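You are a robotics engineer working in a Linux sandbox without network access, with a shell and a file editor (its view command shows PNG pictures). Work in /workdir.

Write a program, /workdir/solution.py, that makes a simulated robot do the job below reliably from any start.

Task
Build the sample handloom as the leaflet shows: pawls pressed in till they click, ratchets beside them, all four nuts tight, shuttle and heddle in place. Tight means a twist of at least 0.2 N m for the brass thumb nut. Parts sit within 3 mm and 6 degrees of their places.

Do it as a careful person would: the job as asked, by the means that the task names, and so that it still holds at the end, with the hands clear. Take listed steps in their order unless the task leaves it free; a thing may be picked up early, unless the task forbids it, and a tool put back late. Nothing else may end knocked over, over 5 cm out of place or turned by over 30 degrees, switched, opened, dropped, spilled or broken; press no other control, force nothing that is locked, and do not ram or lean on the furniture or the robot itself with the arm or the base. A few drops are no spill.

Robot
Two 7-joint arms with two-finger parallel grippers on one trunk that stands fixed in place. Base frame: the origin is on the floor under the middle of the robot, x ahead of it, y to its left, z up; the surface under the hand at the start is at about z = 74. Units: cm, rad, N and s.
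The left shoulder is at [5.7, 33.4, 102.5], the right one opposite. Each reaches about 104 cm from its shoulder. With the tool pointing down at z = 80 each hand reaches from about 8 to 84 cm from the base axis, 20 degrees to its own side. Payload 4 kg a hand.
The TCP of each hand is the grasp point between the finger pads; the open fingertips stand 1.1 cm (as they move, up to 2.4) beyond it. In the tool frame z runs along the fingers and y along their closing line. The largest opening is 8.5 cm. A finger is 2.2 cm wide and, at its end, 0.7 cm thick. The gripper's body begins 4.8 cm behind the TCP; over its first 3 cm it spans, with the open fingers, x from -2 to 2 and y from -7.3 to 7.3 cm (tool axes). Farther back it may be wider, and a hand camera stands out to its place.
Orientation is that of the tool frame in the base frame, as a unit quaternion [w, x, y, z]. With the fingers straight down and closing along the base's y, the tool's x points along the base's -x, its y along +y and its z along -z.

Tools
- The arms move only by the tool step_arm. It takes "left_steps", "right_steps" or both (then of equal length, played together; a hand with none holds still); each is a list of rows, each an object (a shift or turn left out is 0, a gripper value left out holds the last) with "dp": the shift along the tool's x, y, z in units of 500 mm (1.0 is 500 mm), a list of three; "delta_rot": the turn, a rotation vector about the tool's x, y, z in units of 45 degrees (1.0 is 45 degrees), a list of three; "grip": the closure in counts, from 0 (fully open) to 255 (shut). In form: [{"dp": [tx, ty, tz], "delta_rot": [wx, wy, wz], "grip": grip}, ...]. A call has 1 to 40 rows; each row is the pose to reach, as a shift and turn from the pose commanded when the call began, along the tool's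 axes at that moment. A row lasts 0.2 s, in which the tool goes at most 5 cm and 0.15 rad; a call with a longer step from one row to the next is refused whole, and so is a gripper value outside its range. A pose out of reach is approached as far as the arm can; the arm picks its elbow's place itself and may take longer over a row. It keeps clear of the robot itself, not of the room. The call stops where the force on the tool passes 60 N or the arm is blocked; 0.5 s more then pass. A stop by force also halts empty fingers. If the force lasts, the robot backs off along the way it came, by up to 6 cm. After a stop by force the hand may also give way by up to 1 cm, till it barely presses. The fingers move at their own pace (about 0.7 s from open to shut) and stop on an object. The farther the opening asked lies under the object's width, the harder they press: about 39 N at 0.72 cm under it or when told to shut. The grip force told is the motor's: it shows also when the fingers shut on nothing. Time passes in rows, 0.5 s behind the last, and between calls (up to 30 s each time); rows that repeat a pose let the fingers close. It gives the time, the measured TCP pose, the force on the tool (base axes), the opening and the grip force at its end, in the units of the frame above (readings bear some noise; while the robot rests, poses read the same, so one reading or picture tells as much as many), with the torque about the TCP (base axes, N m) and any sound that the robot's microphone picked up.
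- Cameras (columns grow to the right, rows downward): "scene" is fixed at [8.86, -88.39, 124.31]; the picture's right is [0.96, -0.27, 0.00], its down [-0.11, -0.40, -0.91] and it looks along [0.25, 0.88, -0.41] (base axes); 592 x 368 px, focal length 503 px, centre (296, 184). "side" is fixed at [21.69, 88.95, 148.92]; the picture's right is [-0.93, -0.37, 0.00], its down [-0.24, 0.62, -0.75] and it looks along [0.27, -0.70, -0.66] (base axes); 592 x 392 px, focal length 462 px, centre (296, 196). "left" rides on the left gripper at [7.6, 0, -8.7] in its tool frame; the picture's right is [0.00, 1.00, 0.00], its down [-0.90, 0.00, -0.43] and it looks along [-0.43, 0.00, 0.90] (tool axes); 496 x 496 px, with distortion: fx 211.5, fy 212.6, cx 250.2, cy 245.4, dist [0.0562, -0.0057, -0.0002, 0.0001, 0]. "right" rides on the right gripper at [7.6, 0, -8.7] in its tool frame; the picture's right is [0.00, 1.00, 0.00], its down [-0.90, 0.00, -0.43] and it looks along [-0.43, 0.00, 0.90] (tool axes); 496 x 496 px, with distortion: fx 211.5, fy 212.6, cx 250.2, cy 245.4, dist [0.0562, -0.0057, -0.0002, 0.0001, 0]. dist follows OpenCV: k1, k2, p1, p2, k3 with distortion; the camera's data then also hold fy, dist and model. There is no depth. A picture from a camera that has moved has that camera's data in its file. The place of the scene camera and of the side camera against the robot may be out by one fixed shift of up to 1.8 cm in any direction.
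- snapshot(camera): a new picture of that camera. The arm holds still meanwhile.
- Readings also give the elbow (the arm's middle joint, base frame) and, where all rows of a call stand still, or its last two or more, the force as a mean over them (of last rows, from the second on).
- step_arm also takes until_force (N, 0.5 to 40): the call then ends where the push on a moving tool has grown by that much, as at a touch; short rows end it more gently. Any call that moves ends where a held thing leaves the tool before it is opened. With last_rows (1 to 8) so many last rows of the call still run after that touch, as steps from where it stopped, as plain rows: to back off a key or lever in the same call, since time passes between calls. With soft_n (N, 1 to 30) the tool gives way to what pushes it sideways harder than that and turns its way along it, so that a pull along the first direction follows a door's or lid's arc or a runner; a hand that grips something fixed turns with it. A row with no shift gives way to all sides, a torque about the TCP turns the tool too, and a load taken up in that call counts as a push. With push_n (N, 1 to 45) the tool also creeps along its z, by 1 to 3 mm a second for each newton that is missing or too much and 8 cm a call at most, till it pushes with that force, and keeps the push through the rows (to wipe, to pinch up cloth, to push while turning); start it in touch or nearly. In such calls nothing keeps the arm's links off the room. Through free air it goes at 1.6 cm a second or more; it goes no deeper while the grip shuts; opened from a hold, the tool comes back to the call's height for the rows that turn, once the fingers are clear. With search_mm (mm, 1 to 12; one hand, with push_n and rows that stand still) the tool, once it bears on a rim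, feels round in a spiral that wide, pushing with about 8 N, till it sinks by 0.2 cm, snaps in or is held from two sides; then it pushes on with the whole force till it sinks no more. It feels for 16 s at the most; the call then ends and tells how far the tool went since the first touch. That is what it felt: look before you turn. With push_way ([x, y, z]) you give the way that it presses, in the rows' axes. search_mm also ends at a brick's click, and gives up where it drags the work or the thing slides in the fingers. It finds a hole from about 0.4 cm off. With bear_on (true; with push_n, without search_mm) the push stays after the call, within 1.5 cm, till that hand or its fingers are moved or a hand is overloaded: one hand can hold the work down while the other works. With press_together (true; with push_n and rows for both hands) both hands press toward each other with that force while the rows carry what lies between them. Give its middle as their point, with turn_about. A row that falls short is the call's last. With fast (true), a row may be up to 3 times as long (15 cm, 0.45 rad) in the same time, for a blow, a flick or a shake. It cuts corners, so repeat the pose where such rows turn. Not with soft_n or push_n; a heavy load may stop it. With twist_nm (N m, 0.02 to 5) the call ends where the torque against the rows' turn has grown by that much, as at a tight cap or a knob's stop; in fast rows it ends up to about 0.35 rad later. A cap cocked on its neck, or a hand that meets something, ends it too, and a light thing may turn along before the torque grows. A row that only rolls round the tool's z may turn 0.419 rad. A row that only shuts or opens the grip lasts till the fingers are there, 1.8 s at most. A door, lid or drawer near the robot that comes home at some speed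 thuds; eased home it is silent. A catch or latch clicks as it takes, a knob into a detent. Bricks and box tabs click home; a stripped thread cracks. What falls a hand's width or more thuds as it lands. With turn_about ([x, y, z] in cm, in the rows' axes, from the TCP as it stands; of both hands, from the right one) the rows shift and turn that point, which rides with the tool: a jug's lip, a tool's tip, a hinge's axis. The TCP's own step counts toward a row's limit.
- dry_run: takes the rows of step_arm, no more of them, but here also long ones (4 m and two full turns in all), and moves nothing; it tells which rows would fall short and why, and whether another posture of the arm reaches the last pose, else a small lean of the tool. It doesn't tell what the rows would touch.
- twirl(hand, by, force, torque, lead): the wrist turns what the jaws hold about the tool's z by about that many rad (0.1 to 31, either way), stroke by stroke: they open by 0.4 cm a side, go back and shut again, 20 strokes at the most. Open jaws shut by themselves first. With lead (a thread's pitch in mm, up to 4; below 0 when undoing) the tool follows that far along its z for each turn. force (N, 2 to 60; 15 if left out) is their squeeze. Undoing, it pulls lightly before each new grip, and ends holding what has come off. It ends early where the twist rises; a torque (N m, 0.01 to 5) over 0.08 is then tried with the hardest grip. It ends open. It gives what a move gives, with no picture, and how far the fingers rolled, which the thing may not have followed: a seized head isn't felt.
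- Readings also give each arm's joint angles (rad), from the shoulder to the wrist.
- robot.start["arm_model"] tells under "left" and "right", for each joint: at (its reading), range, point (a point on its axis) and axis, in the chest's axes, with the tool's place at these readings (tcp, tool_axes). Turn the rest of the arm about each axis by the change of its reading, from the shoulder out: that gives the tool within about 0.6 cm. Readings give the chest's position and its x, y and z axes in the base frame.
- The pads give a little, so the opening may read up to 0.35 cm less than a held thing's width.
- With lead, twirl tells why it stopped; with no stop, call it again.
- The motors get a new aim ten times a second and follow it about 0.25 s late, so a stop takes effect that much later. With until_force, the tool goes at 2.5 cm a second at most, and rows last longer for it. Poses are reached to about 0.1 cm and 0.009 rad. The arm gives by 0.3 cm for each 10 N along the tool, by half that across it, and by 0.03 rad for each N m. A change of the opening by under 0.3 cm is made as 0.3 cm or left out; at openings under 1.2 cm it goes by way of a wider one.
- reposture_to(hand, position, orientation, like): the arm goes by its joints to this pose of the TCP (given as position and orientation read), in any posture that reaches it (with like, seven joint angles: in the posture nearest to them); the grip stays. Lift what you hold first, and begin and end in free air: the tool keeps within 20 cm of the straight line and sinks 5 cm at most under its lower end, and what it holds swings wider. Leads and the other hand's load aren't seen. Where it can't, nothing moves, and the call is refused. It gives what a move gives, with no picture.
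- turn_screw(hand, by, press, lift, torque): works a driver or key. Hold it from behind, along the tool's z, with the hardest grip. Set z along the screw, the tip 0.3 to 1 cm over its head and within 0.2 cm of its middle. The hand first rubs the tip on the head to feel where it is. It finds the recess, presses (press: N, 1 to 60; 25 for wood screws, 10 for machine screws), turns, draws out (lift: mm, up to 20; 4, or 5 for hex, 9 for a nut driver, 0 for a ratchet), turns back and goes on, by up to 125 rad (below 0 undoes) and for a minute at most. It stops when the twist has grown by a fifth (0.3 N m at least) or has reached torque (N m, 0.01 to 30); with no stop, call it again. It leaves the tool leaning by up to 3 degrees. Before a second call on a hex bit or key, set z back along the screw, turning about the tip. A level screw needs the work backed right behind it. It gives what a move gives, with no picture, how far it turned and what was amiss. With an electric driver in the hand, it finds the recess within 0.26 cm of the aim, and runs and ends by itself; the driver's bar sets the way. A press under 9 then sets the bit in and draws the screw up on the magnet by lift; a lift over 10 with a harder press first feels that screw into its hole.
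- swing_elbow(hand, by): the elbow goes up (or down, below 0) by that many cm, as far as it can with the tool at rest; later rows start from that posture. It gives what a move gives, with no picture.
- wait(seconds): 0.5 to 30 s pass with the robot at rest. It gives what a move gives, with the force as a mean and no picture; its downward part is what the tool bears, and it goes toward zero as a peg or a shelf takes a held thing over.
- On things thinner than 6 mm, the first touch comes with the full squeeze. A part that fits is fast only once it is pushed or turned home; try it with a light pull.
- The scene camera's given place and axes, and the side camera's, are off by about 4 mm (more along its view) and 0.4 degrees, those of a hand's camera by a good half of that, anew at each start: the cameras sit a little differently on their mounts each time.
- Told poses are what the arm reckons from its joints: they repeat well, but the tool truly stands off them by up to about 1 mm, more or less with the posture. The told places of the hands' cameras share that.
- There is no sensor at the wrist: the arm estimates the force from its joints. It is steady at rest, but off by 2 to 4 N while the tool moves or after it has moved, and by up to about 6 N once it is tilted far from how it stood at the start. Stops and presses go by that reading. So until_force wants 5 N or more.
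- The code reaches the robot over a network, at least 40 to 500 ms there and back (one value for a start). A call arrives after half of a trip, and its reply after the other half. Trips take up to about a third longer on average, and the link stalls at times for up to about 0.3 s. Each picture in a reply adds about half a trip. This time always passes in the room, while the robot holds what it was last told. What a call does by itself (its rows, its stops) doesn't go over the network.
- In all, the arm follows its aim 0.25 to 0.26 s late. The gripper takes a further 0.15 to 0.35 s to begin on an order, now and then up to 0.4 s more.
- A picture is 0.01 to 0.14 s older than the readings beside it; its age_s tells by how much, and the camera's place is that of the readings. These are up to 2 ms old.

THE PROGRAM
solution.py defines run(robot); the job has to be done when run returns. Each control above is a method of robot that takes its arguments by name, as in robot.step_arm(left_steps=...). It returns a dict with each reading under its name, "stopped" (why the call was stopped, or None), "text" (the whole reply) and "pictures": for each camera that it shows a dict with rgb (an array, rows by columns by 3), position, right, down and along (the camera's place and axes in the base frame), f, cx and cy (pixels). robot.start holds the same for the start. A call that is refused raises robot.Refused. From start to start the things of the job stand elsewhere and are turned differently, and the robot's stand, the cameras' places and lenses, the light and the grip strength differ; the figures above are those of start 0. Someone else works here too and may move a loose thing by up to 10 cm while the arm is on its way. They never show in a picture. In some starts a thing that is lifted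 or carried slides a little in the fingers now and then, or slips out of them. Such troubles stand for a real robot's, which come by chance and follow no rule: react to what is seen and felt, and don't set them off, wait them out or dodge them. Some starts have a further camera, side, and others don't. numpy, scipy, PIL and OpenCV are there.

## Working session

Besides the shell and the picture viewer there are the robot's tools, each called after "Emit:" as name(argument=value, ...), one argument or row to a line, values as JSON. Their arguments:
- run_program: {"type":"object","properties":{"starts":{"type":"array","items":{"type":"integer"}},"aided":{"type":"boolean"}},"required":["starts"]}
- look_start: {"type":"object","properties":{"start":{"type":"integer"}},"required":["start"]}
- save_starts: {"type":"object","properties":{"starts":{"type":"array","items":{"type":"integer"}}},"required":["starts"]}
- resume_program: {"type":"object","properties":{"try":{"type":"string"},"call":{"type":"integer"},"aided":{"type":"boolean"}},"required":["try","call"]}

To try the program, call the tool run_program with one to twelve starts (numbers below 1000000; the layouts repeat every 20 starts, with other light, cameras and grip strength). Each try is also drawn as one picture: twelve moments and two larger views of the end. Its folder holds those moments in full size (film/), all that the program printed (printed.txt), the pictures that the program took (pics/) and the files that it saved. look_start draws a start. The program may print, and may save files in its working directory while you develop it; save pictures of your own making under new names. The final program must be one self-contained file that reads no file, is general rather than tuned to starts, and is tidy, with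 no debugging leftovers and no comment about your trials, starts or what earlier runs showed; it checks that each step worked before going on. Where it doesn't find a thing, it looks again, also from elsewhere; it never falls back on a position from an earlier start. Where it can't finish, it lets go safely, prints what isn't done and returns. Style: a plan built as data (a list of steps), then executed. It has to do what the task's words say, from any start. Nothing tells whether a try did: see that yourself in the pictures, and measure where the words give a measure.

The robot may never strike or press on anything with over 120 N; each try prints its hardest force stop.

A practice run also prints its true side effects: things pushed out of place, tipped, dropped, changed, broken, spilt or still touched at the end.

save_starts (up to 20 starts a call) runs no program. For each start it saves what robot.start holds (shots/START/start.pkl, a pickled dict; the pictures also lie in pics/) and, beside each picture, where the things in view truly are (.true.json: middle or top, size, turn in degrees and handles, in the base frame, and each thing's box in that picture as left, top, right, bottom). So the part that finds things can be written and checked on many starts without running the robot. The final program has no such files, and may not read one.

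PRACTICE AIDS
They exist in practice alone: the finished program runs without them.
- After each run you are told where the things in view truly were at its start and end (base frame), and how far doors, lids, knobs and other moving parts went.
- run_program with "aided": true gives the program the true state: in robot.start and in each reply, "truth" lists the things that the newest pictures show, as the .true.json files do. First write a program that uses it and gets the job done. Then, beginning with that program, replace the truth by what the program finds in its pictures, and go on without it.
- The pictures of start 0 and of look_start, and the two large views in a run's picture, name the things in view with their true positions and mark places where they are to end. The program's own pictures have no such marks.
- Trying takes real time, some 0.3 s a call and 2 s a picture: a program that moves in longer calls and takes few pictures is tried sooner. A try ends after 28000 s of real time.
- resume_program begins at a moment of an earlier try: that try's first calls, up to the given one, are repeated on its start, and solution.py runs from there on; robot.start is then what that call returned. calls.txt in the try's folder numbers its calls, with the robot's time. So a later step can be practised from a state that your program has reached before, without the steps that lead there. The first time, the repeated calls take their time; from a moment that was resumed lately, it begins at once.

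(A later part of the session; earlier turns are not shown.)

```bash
            self.base = shift((hand.pose - before)[:3, 3] * (1, 1, 0)) @ self.base
        hand.grip(move.grasp.hold.width + LET_GO)
        hand.move(hand.pose @ shift(0, 0, -STANDOFF), 1.5)
        self.refit_base([hand.look()], Solids())

    def stand_clear(self):
        """Lets go of what is held, as low as it can, and takes both hands away."""
        if self.held is not None:
            self.holder.move(at_height(self.holder.pose, TABLE_Z + 2), 0.5, until_force=7)
            self.let_go()
        for hand in self.working:
            self.rest(hand)


def squared(pose, hold):
    """A part's pose in the tool's frame once the pads have centred and squared it."""
    axis = pose[:3, :3] @ hold.axis
    out = spin(np.cross(axis, Y * np.sign(axis[1]))) @ pose
    out[:3, 3] = apply(pose, hold.point) * (1, 0, 1) - out[:3, :3] @ hold.point
    return out


# ---------------------------------------------------------------- the leaflet

THREAD_PITCH, NUT_TORQUE = 1.0, 0.3
ENDS, FLANKS = {"back": 1, "front": -1}, {"left": 1, "right": -1}


def facing(s):
    return turn(Z, 0 if s > 0 else 180)


PLAN = [
    *(Step(f"{end} pawl", PAWLS, shift(s * SOCKET_X, SOCKET_Y, 1.9), 0.2, Builder.press_home) for end, s in ENDS.items()),
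    *(Step(f"{flank} cheek", CHEEKS, shift(0, t * STUD_Y, 2.5)) for flank, t in FLANKS.items()),
    Step("warp beam", WARP_BEAMS, shift(AXLE_X, 0, 4.72)),
    Step("cloth beam", CLOTH_BEAMS, shift(-AXLE_X, 0, 4.72)),
    *(Step(f"{end} {flank} bearing block", BEARINGS, shift(s * (STUD_X + 1.8), t * STUD_Y, 5.7) @ facing(s))
      for flank, t in FLANKS.items() for end, s in ENDS.items()),
    *(Step(f"{end} {flank} nut", NUTS, shift(s * STUD_X, t * STUD_Y, 7.2), 0.65, Builder.tighten)
      for flank, t in FLANKS.items() for end, s in ENDS.items()),
    *(Step(f"{flank} heddle block", POSTS, shift(0, t * STUD_Y, 6.4) @ facing(t)) for flank, t in FLANKS.items()),
    Step("shuttle", SHUTTLES, shift(SHUTTLE_X, 0, 4.65)),
    Step("heddle", HEDDLES, shift(0, 0, 10.2)),
]


def run(robot):
    builder, to_do = Builder(robot), list(PLAN)
    try:
        builder.survey()
        builder.draw_base_near()
        while to_do:
            builder.install(to_do[0])
            print(f"{to_do.pop(0).name}: done")
            DBG('time', builder.working[0].reply['time_s'], 'cpu', time.process_time())  #dbg
    except (Trouble, Unfinished, robot.Refused) as reason:
        print(f"Stopped: {reason}. Not done: {', '.join(step.name for step in to_do)}.")
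    try:
        builder.stand_clear()
    except (Trouble, robot.Refused) as reason:
        print(f"The hands are not clear: {reason}.")
E
python3 - <<'E'
s=open('/workdir/src/d_arm.py').read()
s=s.replace('''DOWN = turn(Y, 180)''','''class Unfinished(Exception):
    """The job cannot go on."""


DOWN = turn(Y, 180)''')
s=s.replace('''        self.offsets = [np.zeros(3)]
''','''        self.offsets, self.bias, self.clicked = [np.zeros(3)], np.zeros(3), False
''')
s=s.replace("self.pose = shift(np.median(self.offsets[-12:], axis=0)) @ self.told","self.pose = shift(np.median(self.offsets[-12:], axis=0) + self.bias) @ self.told")
s=s.replace('''        self.reply = reply
''','''        self.clicked |= any(sound in reply.get("text", "").partition("heard")[2] for sound in ("snap", "click"))
        self.reply = reply
''')
s=s.replace('''        self.pose = view.told @ inv(CAMERA)
        self.offsets.append(self.pose[:3, 3] - self.told[:3, 3])
''','''        self.offsets.append((view.told @ inv(CAMERA) - self.told)[:3, 3])
        view.told[:3, 3] += self.bias
        self.pose = view.told @ inv(CAMERA)
''')
s=s.replace('''    def call(self, control''','''    def correct(self, step, views):
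        """Shifts this arm's reckoning of the room, also in the pictures that it has taken."""
        self.bias = self.bias + step
        for T in [self.pose] + [view.told for view in views]:
            T[:3, 3] += step

    def call(self, control''')
open('/workdir/src/d_arm.py','w').write(s)
s=open('/workdir/src/c_vision.py').read()
s=s.replace("ON_LEVEL = leeway((0.05, 0.05, 20), (2, 2, 0.05))","ON_BASE_LEVEL = leeway((0.002, 0.002, 5), (1, 1, 0.002))")
open('/workdir/src/c_vision.py','w').write(s)
s=open('/workdir/src/g_bench.py').read()
s=s.replace('''    kind: object
    pose: np.ndarray
''','''    kind: Kind
    pose: np.ndarray
    handled: bool = False
    troubles: int = 0
''')
s=s.replace('''        self.working = list(self.hands)
''','''        self.working = list(self.hands)
        self.trying, self.failed = None, []
''')
s=s.replace("near=None, solids=None, slant=15):","near=None, sight=None, slant=15):").replace("        solids = self.solids() if solids is None else solids\n","        solids = self.solids()\n")
s=s.replace("sight = CAMERA[:3, :3] @","aim = CAMERA[:3, :3] @").replace("ray = T[:3, :3] @ sight","ray = T[:3, :3] @ aim").replace("cost += 4 * solids.hides(","cost += 4 * (sight or solids).hides(")
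a=s.index("        wanted = min(1.5");b=s.index("    @staticmethod\n    def over")
s=s[:a]+'''        for wanted in (1.5, 0.5):
            clear = None
            for z, draw_in in itertools.product(np.arange(min(goal[2, 3], hand.pose[2, 3]), 114, 2.0), (0, 4, 9)):
                start, end = (self.over(hand, T, z, draw_in) for T in (hand.pose, goal))
                across = hand.crossing(start, end, joints)
                if any(room(T) < wanted for T in across[::-1] + [start]):
                    continue
                path = between(hand.pose, start, 3) + across + between(end, goal, 3)
                if draw_in and any(room(T) < min(wanted, room(goal), room(hand.pose)) - 0.1 for T in path):
                    continue
                if hand.arm.track(path, hand.joints)[1] > 0.03:
                    return path, joints
                clear = z if clear is None else clear
                if z > clear + 6:
                    break
        return None, joints

'''+s[b:]
s=s.replace("hand_skin(round(max(opening, hand.opening), 1))","hand_skin(round(min(max(opening, hand.opening), WIDE), 1))")
open('/workdir/src/g_bench.py','w').write(s)
s=open('/workdir/src/i_build.py').read()
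s=s.replace("@dataclass\nclass Held","@dataclass(eq=False)\nclass Held").replace("Held(kind, squared(pose, hold), hold.width)","Held(kind, squared(pose, hold), width=hold.width)")
open('/workdir/src/i_build.py','w').write(s)
s=open('/workdir/src/f_find.py').read()
import re
s=s.replace("DEBUG=False\n","DEBUG=False  #dbg\n").replace("fit.count)\n            if options","fit.count)  #dbg\n            if options")
open('/workdir/src/f_find.py','w').write(s)
E
cat >> dev/devlib.py <<'E'
def fmt(a):
    if isinstance(a,(float,np.floating)): return '%.2f'%a
    if isinstance(a,np.ndarray): return '['+' '.join(('%.2f'%x).rstrip('0').rstrip('.') for x in np.ravel(a)+0.0)+']'
    if isinstance(a,tuple): return '('+' '.join(fmt(x) for x in a)+')'
    return str(a)
def DBG(*a): print(*[fmt(x) for x in a],flush=True)
E
cat > dev/log.py <<'E'
_n=[0,0]
_look=Hand.look
def look(s):
    v=_look(s);_n[0]+=1;keep(v,'v%03d'%_n[0],tool=s.pose,hand=s.name);print('    [v%03d c%d]'%(_n[0],_n[1]));return v
Hand.look=look
class Counted:
    def __init__(s,r): s.r=r;s.start=r.start;s.Refused=r.Refused
    def __getattr__(s,k):
        f=getattr(s.r,k)
        def g(**a):
            _n[1]+=1;rep=f(**a)
            if 'heard' in rep['text'] or rep.get('stopped') and not ('until_force' in a or 'push_n' in a or k=='twirl') or 'short' in rep['text']: print('    !c%d'%_n[1],k,brief(rep)[:260])
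            return rep
        return g
_run=run
def run(robot): _run(Counted(robot))
E
cat > dev/final.sh <<'E'
#!/bin/bash
cd /workdir; cat src/[a-y]_*.py | grep -v '#dbg$' > solution.py; python3 -m py_compile solution.py
E
chmod +x dev/final.sh; grep -n "heard" -r runs/008_start7/printed.txt runs/009_start7/printed.txt | cut -c1-300 | head -3
```

```text
runs/008_start7/printed.txt:14:push 30 [ 51.67 -11.86  81.97] w 1.22 F [-9.5 -4.9 31.4] M [-0.26 -0.05  0.04] time_s: 47.7 | heard: snap
runs/008_start7/printed.txt:35:push 30 [ 37.46 -11.65  82.01] w 1.22 F [-6.7 -4.7 29.9] M [ 0.07 -0.21 -0.02] time_s: 86.1 | heard: snap
```

```bash
cd /workdir; ls; ls src dev; wc -l src/*; cat dev/mk.sh dev/final.sh dev/log.py dev/devlib.py
```

```text
__pycache__
dev
pics
runs
shots
solution.py
src
start0
tab.py
v
dev:
ba.py
cal7.pkl
dbg.py
devlib.py
e1.py
e2.py
e3.py
e4.py
e5.py
e6.py
e7.py
e8.py
e9.py
exp.py
fake.py
final.sh
gt.py
leafm.py
lib0.py
log.py
m1.py
m7.pkl
m7l.pkl
m7r.pkl
mk.sh
mont.py
ortho.py
t_hunt.py

src:
a_geom.py
b_kit.py
c_vision.py
d_arm.py
e_kinds.py
f_find.py
g_bench.py
h_plan.py
i_build.py
  250 src/a_geom.py
  108 src/b_kit.py
  163 src/c_vision.py
  193 src/d_arm.py
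   86 src/e_kinds.py
  188 src/f_find.py
  148 src/g_bench.py
  164 src/h_plan.py
  519 src/i_build.py
 1819 total
#!/bin/bash
# mk.sh experiment.py : library + dev helpers + experiment -> solution.py
cd /workdir; cat src/[a-y]_*.py dev/devlib.py "$@" > solution.py; python3 -m py_compile solution.py
#!/bin/bash
cd /workdir; cat src/[a-y]_*.py | grep -v '#dbg$' > solution.py; python3 -m py_compile solution.py
_n=[0,0]
_look=Hand.look
def look(s):
    v=_look(s);_n[0]+=1;keep(v,'v%03d'%_n[0],tool=s.pose,hand=s.name);print('    [v%03d c%d]'%(_n[0],_n[1]));return v
Hand.look=look
class Counted:
    def __init__(s,r): s.r=r;s.start=r.start;s.Refused=r.Refused
    def __getattr__(s,k):
        f=getattr(s.r,k)
        def g(**a):
            _n[1]+=1;rep=f(**a)
            if 'heard' in rep['text'] or rep.get('stopped') and not ('until_force' in a or 'push_n' in a or k=='twirl') or 'short' in rep['text']: print('    !c%d'%_n[1],k,brief(rep)[:260])
            return rep
        return g
_run=run
def run(robot): _run(Counted(robot))


import pickle, time
np.set_printoptions(precision=2,suppress=True,linewidth=170)
def ypr(T): return np.r_[T[:3,3],Rotation.from_matrix(T[:3,:3]).as_euler('ZYX',degrees=True)].round(2)
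def brief(rep):
    skip=('left_','right_','chest','left joints','right joints')
    return ' | '.join(l for l in rep['text'].split('\n') if not l.startswith(skip))
def keep(view,name,**kw):
    pickle.dump(dict(rgb=cv2.imencode('.png',view.rgb)[1],told=view.told,mount=view.mount.copy(),blockers=(view.blockers.poses,view.blockers.halves,view.blockers.is_rod),**kw),open(name+'.pkl','wb'))
def down(x,y,z,yaw=0): return shift(x,y,z)@turn(Z,yaw)@DOWN
def fmt(a):
    if isinstance(a,(float,np.floating)): return '%.2f'%a
    if isinstance(a,np.ndarray): return '['+' '.join(('%.2f'%x).rstrip('0').rstrip('.') for x in np.ravel(a)+0.0)+']'
    if isinstance(a,tuple): return '('+' '.join(fmt(x) for x in a)+')'
    return str(a)
def DBG(*a): print(*[fmt(x) for x in a],flush=True)
```

```bash
cd /workdir; cat src/a_geom.py src/b_kit.py
```

```text
"""Builds the sample handloom from its kit with two arms and their hand cameras.

Lengths are in cm, angles in degrees unless named otherwise; a pose is a 4 x 4 matrix.
"""
import copy
import functools
import itertools
from dataclasses import dataclass, field

import cv2
import numpy as np
from scipy import ndimage
from scipy.spatial.transform import Rotation

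# ---------------------------------------------------------------- poses and solids

X, Y, Z = np.eye(3)
norm = np.linalg.norm
inv = np.linalg.inv


def unit(v):
    return v / np.maximum(norm(v, axis=-1, keepdims=True), 1e-9)


def shift(*xyz):
    T = np.eye(4)
    T[:3, 3] = np.ravel(xyz)
    return T


def spin(rotvec):
    T = np.eye(4)
    T[:3, :3] = cv2.Rodrigues(np.asarray(rotvec, float))[0]
    return T


def turn(axis, degrees):
    return spin(np.radians(degrees) * np.asarray(axis, float))


def frame(origin, y, z):
    """The pose with this origin and z axis whose y axis is nearest to y."""
    T = shift(origin)
    z = unit(np.asarray(z, float))
    x = unit(np.cross(y, z))
    T[:3, :3] = np.column_stack([x, np.cross(z, x), z])
    return T


def apply(T, points):
    return np.asarray(points) @ T[:3, :3].T + T[:3, 3]


def rotvec_between(A, B):
    """The turn from A to B about A's axes, in rad."""
    return Rotation.from_matrix(A[:3, :3].T @ B[:3, :3]).as_rotvec()


def gap(A, B):
    """Distance and angle between two poses."""
    return norm(A[:3, 3] - B[:3, 3]), np.degrees(norm(rotvec_between(A, B)))


def blend(A, B, share):
    T = A @ spin(share * rotvec_between(A, B))
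    T[:3, 3] = A[:3, 3] + share * (B[:3, 3] - A[:3, 3])
    return T


def nudged(T, twist):
    """T turned about its own origin (rad) and shifted, both along the room's axes."""
    out = spin(twist[:3]) @ T
    out[:3, 3] = T[:3, 3] + twist[3:]
    return out


def at_height(T, z):
    return shift(0, 0, z - T[2, 3]) @ T


def tilt_of(axis):
    return np.degrees(np.arccos(np.clip(axis[2], -1, 1)))


class Solids:
    """A union of boxes and of rods (cylinders along their own z)."""

    def __init__(self, poses=(), halves=(), is_rod=()):
        self.poses = np.asarray(poses, float).reshape(-1, 4, 4)
        self.halves = np.asarray(halves, float).reshape(-1, 3)
        self.is_rod = np.asarray(is_rod, bool)

    def __len__(self):
        return len(self.halves)

    def __add__(self, other):
        return Solids(np.concatenate([self.poses, other.poses]), np.concatenate([self.halves, other.halves]),
                      np.concatenate([self.is_rod, other.is_rod]))

    def __getitem__(self, keep):
        return Solids(self.poses[keep], self.halves[keep], self.is_rod[keep])

    def moved(self, T):
        return Solids(T @ self.poses, self.halves, self.is_rod)

    def local(self, points):
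        return (points[None] - self.poses[:, None, :3, 3]) @ self.poses[:, :3, :3]

    def distances(self, points):
        """Signed distance from each solid (rows) to each point (columns)."""
        p = np.abs(self.local(np.atleast_2d(points)))
        q = p - self.halves[:, None]
        rod = self.is_rod
        q[rod, :, 0] = np.hypot(p[rod, :, 0], p[rod, :, 1]) - self.halves[rod, :1]
        q[rod, :, 1] = -1e3
        return np.sqrt((np.maximum(q, 0) ** 2).sum(2)) + np.minimum(q.max(2), 0)

    def distance(self, points):
        return self.distances(points).min(0, initial=1e3)

    def near(self, point, radius):
        return self[self.distances(point)[:, 0] < radius]

    def room(self, points, extra=0.0, enough=2.5):
        """The least distance from the points to a solid, less their extra; larger ones count as enough."""
        low, high = points.min(0), points.max(0)
        reach = np.einsum("nij,nj->ni", np.abs(self.poses[:, :3, :3]), self.halves) + enough + np.max(extra)
        centres = self.poses[:, :3, 3]
        close = ((centres + reach > low) & (centres - reach < high)).all(1)
        if not close.any():
            return enough
        inside = ((points > (centres - reach)[close].min(0)) & (points < (centres + reach)[close].max(0))).all(1)
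        return (self[close].distance(points[inside]) - (extra + np.zeros(len(points)))[inside]).min(initial=enough)

    def hides(self, points, eye, slack=0.03):
        """Which points a solid hides from the eye."""
        eyes = self.local(eye[None])[:, 0]
        along = (self.poses[:, :3, 3] - eye) @ unit(points - eye).T
        i, j = np.nonzero(along ** 2 > (eyes ** 2 - (self.halves + 0.2) ** 2).sum(1)[:, None])
        o = np.einsum("ni,nij->jn", points[j] - self.poses[i, :3, 3], self.poses[i, :3, :3])
        d, half = eyes[i].T - o, self.halves[i].T - slack
        d[np.abs(d) < 1e-9] = 1e-9
        a, b = (-half - o) / d, (half - o) / d
        enter, leave = np.minimum(a, b).max(0, initial=0), np.maximum(a, b).min(0, initial=1)
        nearest = np.clip(-(o * d)[:2].sum(0) / (d * d)[:2].sum(0), enter, leave)
        hit = (enter < leave) & (~self.is_rod[i] | (norm((o + nearest * d)[:2], axis=0) < half[0]))
        return np.bincount(j[hit], minlength=len(points)) > 0

    def skin(self, step):
        """Points on the outside, about a step apart."""
        out = []
        for T, half, rod in zip(self.poses, self.halves, self.is_rod):
            axes = [np.linspace(-h, h, int(np.ceil(2 * h / step)) + 1) for h in half]
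            p = np.stack(np.meshgrid(*axes), -1).reshape(-1, 3)
            p = p[(np.abs(p) > half - 1e-6).any(1)]
            if rod:
                p[:, :2] = unit(p[:, :2]) * np.abs(p[:, :2]).max(1, keepdims=True)
            out.append(apply(T, p))
        out = np.concatenate(out)
        return out[self.distance(out) > -0.05]


def union(items):
    return sum(items, Solids())


def span(extent):
    return np.array([-extent, extent] if np.isscalar(extent) else sorted(extent), float)


def box(x, y, z):
    """A box from its extents, each a pair of limits or a half width."""
    limits = np.array([span(x), span(y), span(z)])
    return Solids(shift(limits.mean(1)), np.diff(limits)[:, 0] / 2, [False])


def rod(axis, extent, radius, through=(0, 0, 0)):
    low, high = span(extent)
    T = frame(np.add(through, axis * (low + high) / 2), np.roll(axis, -1), axis)
    return Solids(T, [radius, radius, (high - low) / 2], [True])


def bar(a, b, half_x, half_y):
    """A box from point a to point b, both in a plane of constant x."""
    a, b = np.array(a, float), np.array(b, float)
    return Solids(frame((a + b) / 2, np.cross(b - a, X), b - a), [half_x, half_y, norm(b - a) / 2], [False])


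def circle(T, radius, step):
    angle = np.linspace(0, 2 * np.pi, max(12, int(2 * np.pi * radius / step)), endpoint=False)
    c, s, o = np.cos(angle), np.sin(angle), np.zeros_like(angle)
    return apply(T, radius * np.c_[c, s, o]), np.c_[-s, c, o] @ T[:3, :3].T


class Shape:
    """A rigid thing: its solids, the round holes in its faces, and points on its edges."""

    def __init__(self, solids, holes=(), step=0.35):
        self.solids, self.step = solids, step
        self.skin = solids.skin(0.6)
        self.size = norm(self.skin, axis=1).max()
        found = [self._edges_of(i) for i in range(len(solids))]
        found += [circle(shift(centre), radius, 0.2) for centre, radius in holes]
        self.points, self.tangents = (np.concatenate(column) for column in zip(*found))
        self.holes = np.array([centre for centre, _ in holes]).reshape(-1, 3)

    @staticmethod
    def joined(members):
        """One shape from several, each given with its pose."""
        whole = copy.copy(members[0][0])
        whole.solids = union(shape.solids.moved(T) for shape, T in members)
        whole.points = np.concatenate([apply(T, shape.points) for shape, T in members])
        whole.tangents = np.concatenate([shape.tangents @ T[:3, :3].T for shape, T in members])
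        return whole

    def _edges_of(self, i):
        T, half = self.solids.poses[i], self.solids.halves[i]
        if self.solids.is_rod[i]:
            ends = [circle(T @ shift(0, 0, side * half[2]), half[0], self.step) for side in (-1, 1)]
            return [np.concatenate(column) for column in zip(*ends)]
        points, tangents = [], []
        for a, sb, sc in itertools.product(range(3), (-1, 1), (-1, 1)):
            b, c = (a + 1) % 3, (a + 2) % 3
            count = max(1, round(2 * half[a] / self.step))
            p = np.zeros((count, 3))
            p[:, a] = half[a] * ((2 * np.arange(count) + 1) / count - 1)
            p[:, b], p[:, c] = sb * half[b], sc * half[c]
            p = apply(T, p)
            filled = sum(self.solids.distance(p + 0.01 * (u * T[:3, b] + v * T[:3, c])) < 0
                         for u, v in itertools.product((-1, 1), repeat=2))
            p = p[filled % 2 == 1]
            points.append(p)
            tangents.append(np.tile(T[:3, a], (len(p), 1)))
        return np.concatenate(points), np.concatenate(tangents)

    def outline(self, eye):
        """Edge points and their tangents that show from the eye, in the shape's frame."""
        points, tangents = [self.points], [self.tangents]
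        rods = self.solids[self.solids.is_rod]
        for T, (radius, _, half), e in zip(rods.poses, rods.halves, rods.local(eye[None])[:, 0]):
            count = max(1, round(2 * half / self.step))
            z = half * ((2 * np.arange(count) + 1) / count - 1)
            spread = np.arccos(min(1, radius / max(norm(e[:2]), 1e-6)))
            for angle in np.arctan2(e[1], e[0]) + np.array([-spread, spread]):
                points.append(apply(T, np.outer(z, Z) + radius * np.array([np.cos(angle), np.sin(angle), 0])))
                tangents.append(np.tile(T[:3, 2], (count, 1)))
        points, tangents = np.concatenate(points), np.concatenate(tangents)
        shows = ~self.solids.hides(points, eye, 0.01)
        return points[shows], tangents[shows]


# ---------------------------------------------------------------- the kit and the hand

TABLE_Z = 74.0
STUD_X, STUD_Y, STUD_TOP = 7.2, 11.5, 8.2
SOCKET_X, SOCKET_Y = 7.06, -14.15
AXLE_X, SHUTTLE_X = 10.0, -3.8
BASE_THICK, BOARD_THICK = 1.6, 0.8
BASE_Z = TABLE_Z + BOARD_THICK + BASE_THICK
SIDES = (-1, 1)


def make_base():
    z = (-BASE_THICK, 0)
    socket = (SOCKET_Y - 0.63, SOCKET_Y + 0.63)
    solids = box(12.5, (8.5, 13.2), z) + box(12.5, (-8.5, socket[1]), z) + box(12.5, (socket[0], -15.65), z)
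    solids += box(SOCKET_X - 0.63, socket, z)
    for s in SIDES:
        solids += box((7 * s, 12.5 * s), 8.5, z) + box(((SOCKET_X + 0.63) * s, 12.5 * s), socket, z)
        solids += union(rod(Z, (0, STUD_TOP), 0.3, (s * STUD_X, t * STUD_Y, 0)) for t in SIDES)
    return Shape(solids, step=0.6)


def make_cheek():
    solids = box(12.2, 1, (-2.5, 1.0))
    for s in SIDES:
        for x0, x1, top in ((1.25, 2.35, 2.5), (2.35, 5.27, 1.9), (5.27, 9.37, 2.5), (9.37, 10.63, 1.65), (10.63, 12.2, 2.5)):
            solids += box((s * x0, s * x1), 1, (1.0, top))
        solids += box(1.25, (0.57 * s, s), (1.0, 2.5))
    return Shape(solids, [((s * STUD_X, 0, 2.5), 0.36) for s in SIDES], step=0.5)


def make_beam():
    sections = (((13.45, 12.8), 1.08), ((12.8, -13.3), 0.59), (10.4, 1.25), (8.6, 1.53),
                ((-13.3, -14.5), 2.1), ((-14.5, -16.35), 1.42))
    return Shape(union(rod(Y, extent, radius) for extent, radius in sections), step=0.5)


def make_bearing():
    solids = box(2.9, 1, (-0.4, 0.7)) + box((-2.9, 0.3), 1, (-0.7, -0.4)) + box((1.7, 2.9), 1, (-0.7, -0.4))
    return Shape(solids, [((-1.8, 0, 0.7 * s), 0.36) for s in SIDES])


def make_post():
    solids = box(1.15, 0.45, (-2.7, -1.4)) + box(1.8, 1, (-1.4, -0.3)) + box(1.8, (0.55, 1), (-0.3, 2.7))
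    return Shape(solids + union(box((0.68 * s, 1.8 * s), (-1, 0.55), (-0.3, 2.7)) for s in SIDES))


def make_heddle():
    solids = union(box(0.6, 11.95, (3.0 * s, 4.4 * s)) + box(0.6, (10.15 * s, 11.95 * s), 3.0) for s in SIDES)
    return Shape(solids, step=0.6)


BASE, CHEEK, BEAM, BEARING, POST, HEDDLE = make_base(), make_cheek(), make_beam(), make_bearing(), make_post(), make_heddle()
PAWL = Shape(box(0.6, 0.6, 3.0))
NUT = Shape(rod(Z, 0.8, 1.3), [((0, 0, 0.8 * s), 0.33) for s in SIDES], step=0.25)
SHUTTLE = Shape(box(1.3, 13.18, 0.22) + box(0.95, 10.0, 0.5), step=0.6)

# The tray that the kit comes on and what stands round it, from the middle of the base's top as it is laid out.
TABLE = box(90, 120, (-12, TABLE_Z - BASE_Z))
BOARD = box((-20.85, 14.05), (-45.75, 42.25), (TABLE_Z - BASE_Z, -BASE_THICK))
HOLDERS = union(box(half_x, half_y, (-BASE_THICK, top)).moved(shift(x, y, 0)) for x, y, half_x, half_y, top in (
    (10, 33.7, 2.25, 1.2, 0), (10, 39.2, 2.25, 1.2, 0), (-17, -6.8, 1.3, 1.3, 0), (-17, -12.8, 1.3, 1.3, 0),
    (0, 27.2, 7, 0.35, 0), (0, 29.2, 7, 0.35, 0), (-11.3, -35.8, 0.5, 1.75, -0.3), (11.3, -35.8, 0.5, 1.75, -0.3),
    (-16.3, -21.2, 0.5, 1.6, 0.9), (6.7, -21.2, 0.5, 1.6, 0.9), (-16.3, -28.9, 0.5, 1.6, 0.9), (6.7, -28.9, 0.5, 1.6, 0.9)))
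LEAFLET = box((0, 16), (-24.5, 18.5), (-2, 31)).moved(shift(15.3, 0, -2.2) @ turn(Y, 29.4)) + box((24, 48), (-24.5, 18.5), (-3, 10))
RAGS = box((8, 29), (46, 68), (-3, 0.6)) + box((10, 29), (-49.5, -68), (-3, 0))


def finger_tip(opening):
    """How far the fingertips stand beyond the TCP."""
    return np.sqrt(5.75 ** 2 - (opening / 2 - 0.57) ** 2) - 3.3


def pads(opening):
    tip = finger_tip(opening)
    return union(box(1.1, (s * opening / 2, s * (opening / 2 + 0.75)), (tip - 3.8, tip)) for s in SIDES)


def links(opening):
    """The links that carry the pads, in the tool's frame."""
    tip, pad = finger_tip(opening), opening / 2
    knuckle = np.interp(opening, (0, 4, 8.5), (-6.4, -7.3, -8.8))
    out = Solids()
    for s in SIDES:
        joint = (0, s * (pad + 2.55), tip - 5.1)
        out += bar((0, s * (pad + 0.6), tip - 3.6), joint, 1.4, 0.7)
        out += bar((0, s * (pad + 0.75), tip - 4.1), (0, s * 1.3, -7.8), 1.95, 0.6)
        out += bar(joint, (0, s * 6.1, knuckle), 1.4, 0.7)
    return out


PALM = box(3.0, 3.8, (-6.3, -9)) + box(1.4, 6.7, (-7.5, -9.5)) + rod(Z, (-8, -14), 3.8)
WRIST = (rod(Z, (-14, -34), 4.7) + box((3.5, 10.3), 1.8, (-7.8, -13)) + box((4, 7.5), 4.6, (-14, -18.5))
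         + box((-6, -3.5), 2.2, (-8, -13)))
BODY_SKIN = (PALM + WRIST).skin(1.6)


def gripper(opening):
    return pads(opening) + links(opening) + PALM


@functools.lru_cache(None)
def hand_skin(opening):
    """Points on the hand, and the extra room that each wants: none at the pads, most at the wrist."""
    groups = (pads(opening).skin(0.45), 0), (links(opening).skin(0.9), 0.25), (BODY_SKIN, 0.9)
    return np.concatenate([p for p, _ in groups]), np.concatenate([np.full(len(p), extra) for p, extra in groups])
```

```bash
cd /workdir; cat src/c_vision.py
```

```text
# ---------------------------------------------------------------- pictures and edge fitting

class View:
    """One picture with its camera. The mount is the camera's measured error on its bracket."""

    def __init__(self, picture, mount=None, blockers=Solids()):
        self.rgb = picture["rgb"]
        self.smooth = cv2.GaussianBlur(self.rgb.astype(np.float32), (0, 0), 0.7)
        self.told = frame(picture["position"], picture["down"], picture["along"])
        self.mount = np.eye(4) if mount is None else mount
        self.blockers, self.likelihoods = blockers, None
        self.focal = np.array([picture["f"], picture.get("fy", picture["f"])])
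        self.centre = np.array([picture["cx"], picture["cy"]]) - 0.5
        self.k1, self.k2 = picture.get("dist", (0, 0))[:2]

    @property
    def pose(self):
        return self.told @ self.mount

    @property
    def eye(self):
        return self.pose[:3, 3]

    def project(self, points):
        T = self.pose
        c = (points - T[:3, 3]) @ T[:3, :3]
        xy = c[..., :2] / np.maximum(c[..., 2:], 0.1)
        r2 = np.minimum((xy ** 2).sum(-1, keepdims=True), 4)
        return xy * (1 + self.k1 * r2 + self.k2 * r2 ** 2) * self.focal + self.centre

    def rays(self, pixels):
        xy = seen = (np.asarray(pixels, float) - self.centre) / self.focal
        for _ in range(6):
            r2 = (xy ** 2).sum(-1, keepdims=True)
            xy = seen / (1 + self.k1 * r2 + self.k2 * r2 ** 2)
        return unit(np.concatenate([xy, np.ones_like(r2)], -1) @ self.pose[:3, :3].T)

    def on_plane(self, pixels, z):
        rays = self.rays(pixels)
        return self.eye + rays * (z - self.eye[2]) / np.minimum(rays[..., 2:], -1e-3)

    def shows(self, points, others=Solids()):
        """Which points lie in the picture with nothing in front of them."""
        pixels = self.project(points)
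        ok = ((pixels > 10) & (pixels < np.array(self.rgb.shape[1::-1]) - 11)).all(-1)
        ok[ok] = ~self.blockers.hides(points[ok], self.eye, -0.15)
        ok[ok] = ~others.hides(points[ok], self.eye, 0.06)
        return ok

    def sample(self, pixels, image=None):
        image = self.smooth if image is None else image
        flat = np.float32(pixels).reshape(-1, 2)
        padded = np.concatenate([flat, np.zeros((-len(flat) % 256 + 256, 2), np.float32)]).reshape(-1, 256, 2)
        values = cv2.remap(image, padded, None, cv2.INTER_LINEAR, borderMode=cv2.BORDER_CONSTANT)
        return values.reshape(-1, *image.shape[2:])[:len(flat)].reshape(pixels.shape[:-1] + image.shape[2:])


@dataclass
class Edges:
    """A shape's edge points in one picture, and the nearest edge of the picture across each."""
    points: np.ndarray
    pixels: np.ndarray
    slopes: np.ndarray
    misses: np.ndarray
    strengths: np.ndarray


def match_edges(view, shape, T, others, reach):
    points, tangents = shape.outline(apply(inv(T), view.eye))
    points, tangents = apply(T, points), tangents @ T[:3, :3].T
    keep = norm(np.cross(tangents, unit(points - view.eye)), axis=1) > 0.25
    keep[keep] = view.shows(points[keep], others)
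    points, tangents = points[keep], tangents[keep]
    pixels = view.project(points)
    along = unit(view.project(points + 0.01 * tangents) - pixels)
    across = along[:, ::-1] * (1, -1)
    slopes = np.stack([((view.project(points + 0.01 * axis) - pixels) * across).sum(1) for axis in (X, Y, Z)], 1) * 100
    offsets = np.arange(-reach - 1.5, reach + 1.6, 0.5)
    line = pixels[:, None] + offsets[:, None] * across[:, None]
    profile = sum(view.sample(line + side * along[:, None]) for side in (-1.2, 0, 1.2)) / 3
    change = norm(profile[:, 2:] - profile[:, :-2], axis=2)
    contrast = change / (20 + profile[:, 1:-1].mean(2))
    peak = (change[:, 1:-1] >= change[:, :-2]) & (change[:, 1:-1] > change[:, 2:])
    merit = peak * np.sqrt(np.minimum(contrast[:, 1:-1], 0.3)) * np.exp(-0.5 * (offsets[2:-2] / reach * 1.3) ** 2)
    rows, best = np.arange(len(points)), merit.argmax(1) + 1
    a, b, c = (change[rows, best + k] for k in (-1, 0, 1))
    fine = np.clip(0.25 * (a - c) / np.minimum(a - 2 * b + c, -1e-6), -0.25, 0.25)
    strengths = np.clip((contrast[rows, best] - 0.025) / 0.06, 0, 1) * (merit.max(1) > 0)
    return Edges(points, pixels, slopes, offsets[best + 1] + fine, strengths)


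def trust(edges, reach):
    return edges.strengths / (1 + (edges.misses / (0.1 * reach ** 2 + 0.3)) ** 2) ** 2


def leeway(turn_deg, shift_cm, T=np.eye(4)):
    """The weight that holds a fit near its first guess, from spreads about and along T's axes."""
    weights = np.zeros((6, 6))
    for at, spread in ((0, np.radians(turn_deg)), (3, shift_cm)):
        weights[at:at + 3, at:at + 3] = T[:3, :3] @ np.diag(np.ones(3) / np.square(spread)) @ T[:3, :3].T
    return weights


FREE = leeway(30, 2)
ON_BASE_LEVEL = leeway((0.002, 0.002, 5), (1, 1, 0.002))
EDGE_NOISE = 1.0


@dataclass
class Fit:
    pose: np.ndarray
    support: float
    count: int
    merit: float = 0.0


def twist_between(A, B):
    return np.r_[A[:3, :3] @ rotvec_between(A, B), B[:3, 3] - A[:3, 3]]


def fit_pose(views, shape, guess, others=Solids(), hold=FREE, reaches=(6, 4, 3, 2, 2), start=None):
    """Moves the shape from the guess till its edges lie on those of the pictures."""
    T = guess if start is None else start
    for reach in reaches:
        normal, pull = hold.copy(), -hold @ twist_between(guess, T)
        for view in views:
            edges = match_edges(view, shape, T, others, reach)
            rows = np.c_[np.cross(edges.points - T[:3, 3], edges.slopes), edges.slopes]
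            weighted = rows.T * trust(edges, reach) / EDGE_NOISE ** 2
            normal += weighted @ rows
            pull += weighted @ edges.misses
        T = nudged(T, np.linalg.solve(normal, pull))
    return rate_pose(views, shape, T, others)


def rate_pose(views, shape, T, others=Solids()):
    """The share of the shape's edge points that lie on edges of the pictures."""
    found = [match_edges(view, shape, T, others, 2) for view in views]
    hits = np.concatenate([edges.strengths * np.exp(-0.5 * (edges.misses / 0.8) ** 2) for edges in found])
    return Fit(T, hits.sum() / (len(hits) + 3), len(hits))


def fit_mount(views, shape, T, others, height_spread):
    """Finds a hand camera's error on its bracket from pictures of one level thing. Returns its pose."""
    first, hold = T, np.zeros((12, 12))
    hold[:6, :6], hold[6:, 6:] = leeway((0.03, 0.03, 20), (3, 3, height_spread)), leeway(0.15, 0.1)
    mount = views[0].mount
    for reach in (8, 8, 6, 5, 4, 3, 2, 2, 2, 2):
        normal, pull = hold.copy(), -hold @ np.r_[twist_between(first, T), twist_between(np.eye(4), mount)]
        for view in views:
            edges = match_edges(view, shape, T, others, reach)
            axes = view.told[:3, :3]
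            rows = np.c_[np.cross(edges.points - T[:3, 3], edges.slopes), edges.slopes,
                         -np.cross(edges.points - view.eye, edges.slopes) @ axes, -edges.slopes @ axes]
            weighted = rows.T * trust(edges, reach) / EDGE_NOISE ** 2
            normal += weighted @ rows
            pull += weighted @ edges.misses
        step = np.linalg.solve(normal, pull)
        T = nudged(T, step[:6])
        mount[:] = nudged(mount, step[6:])
    return T
```

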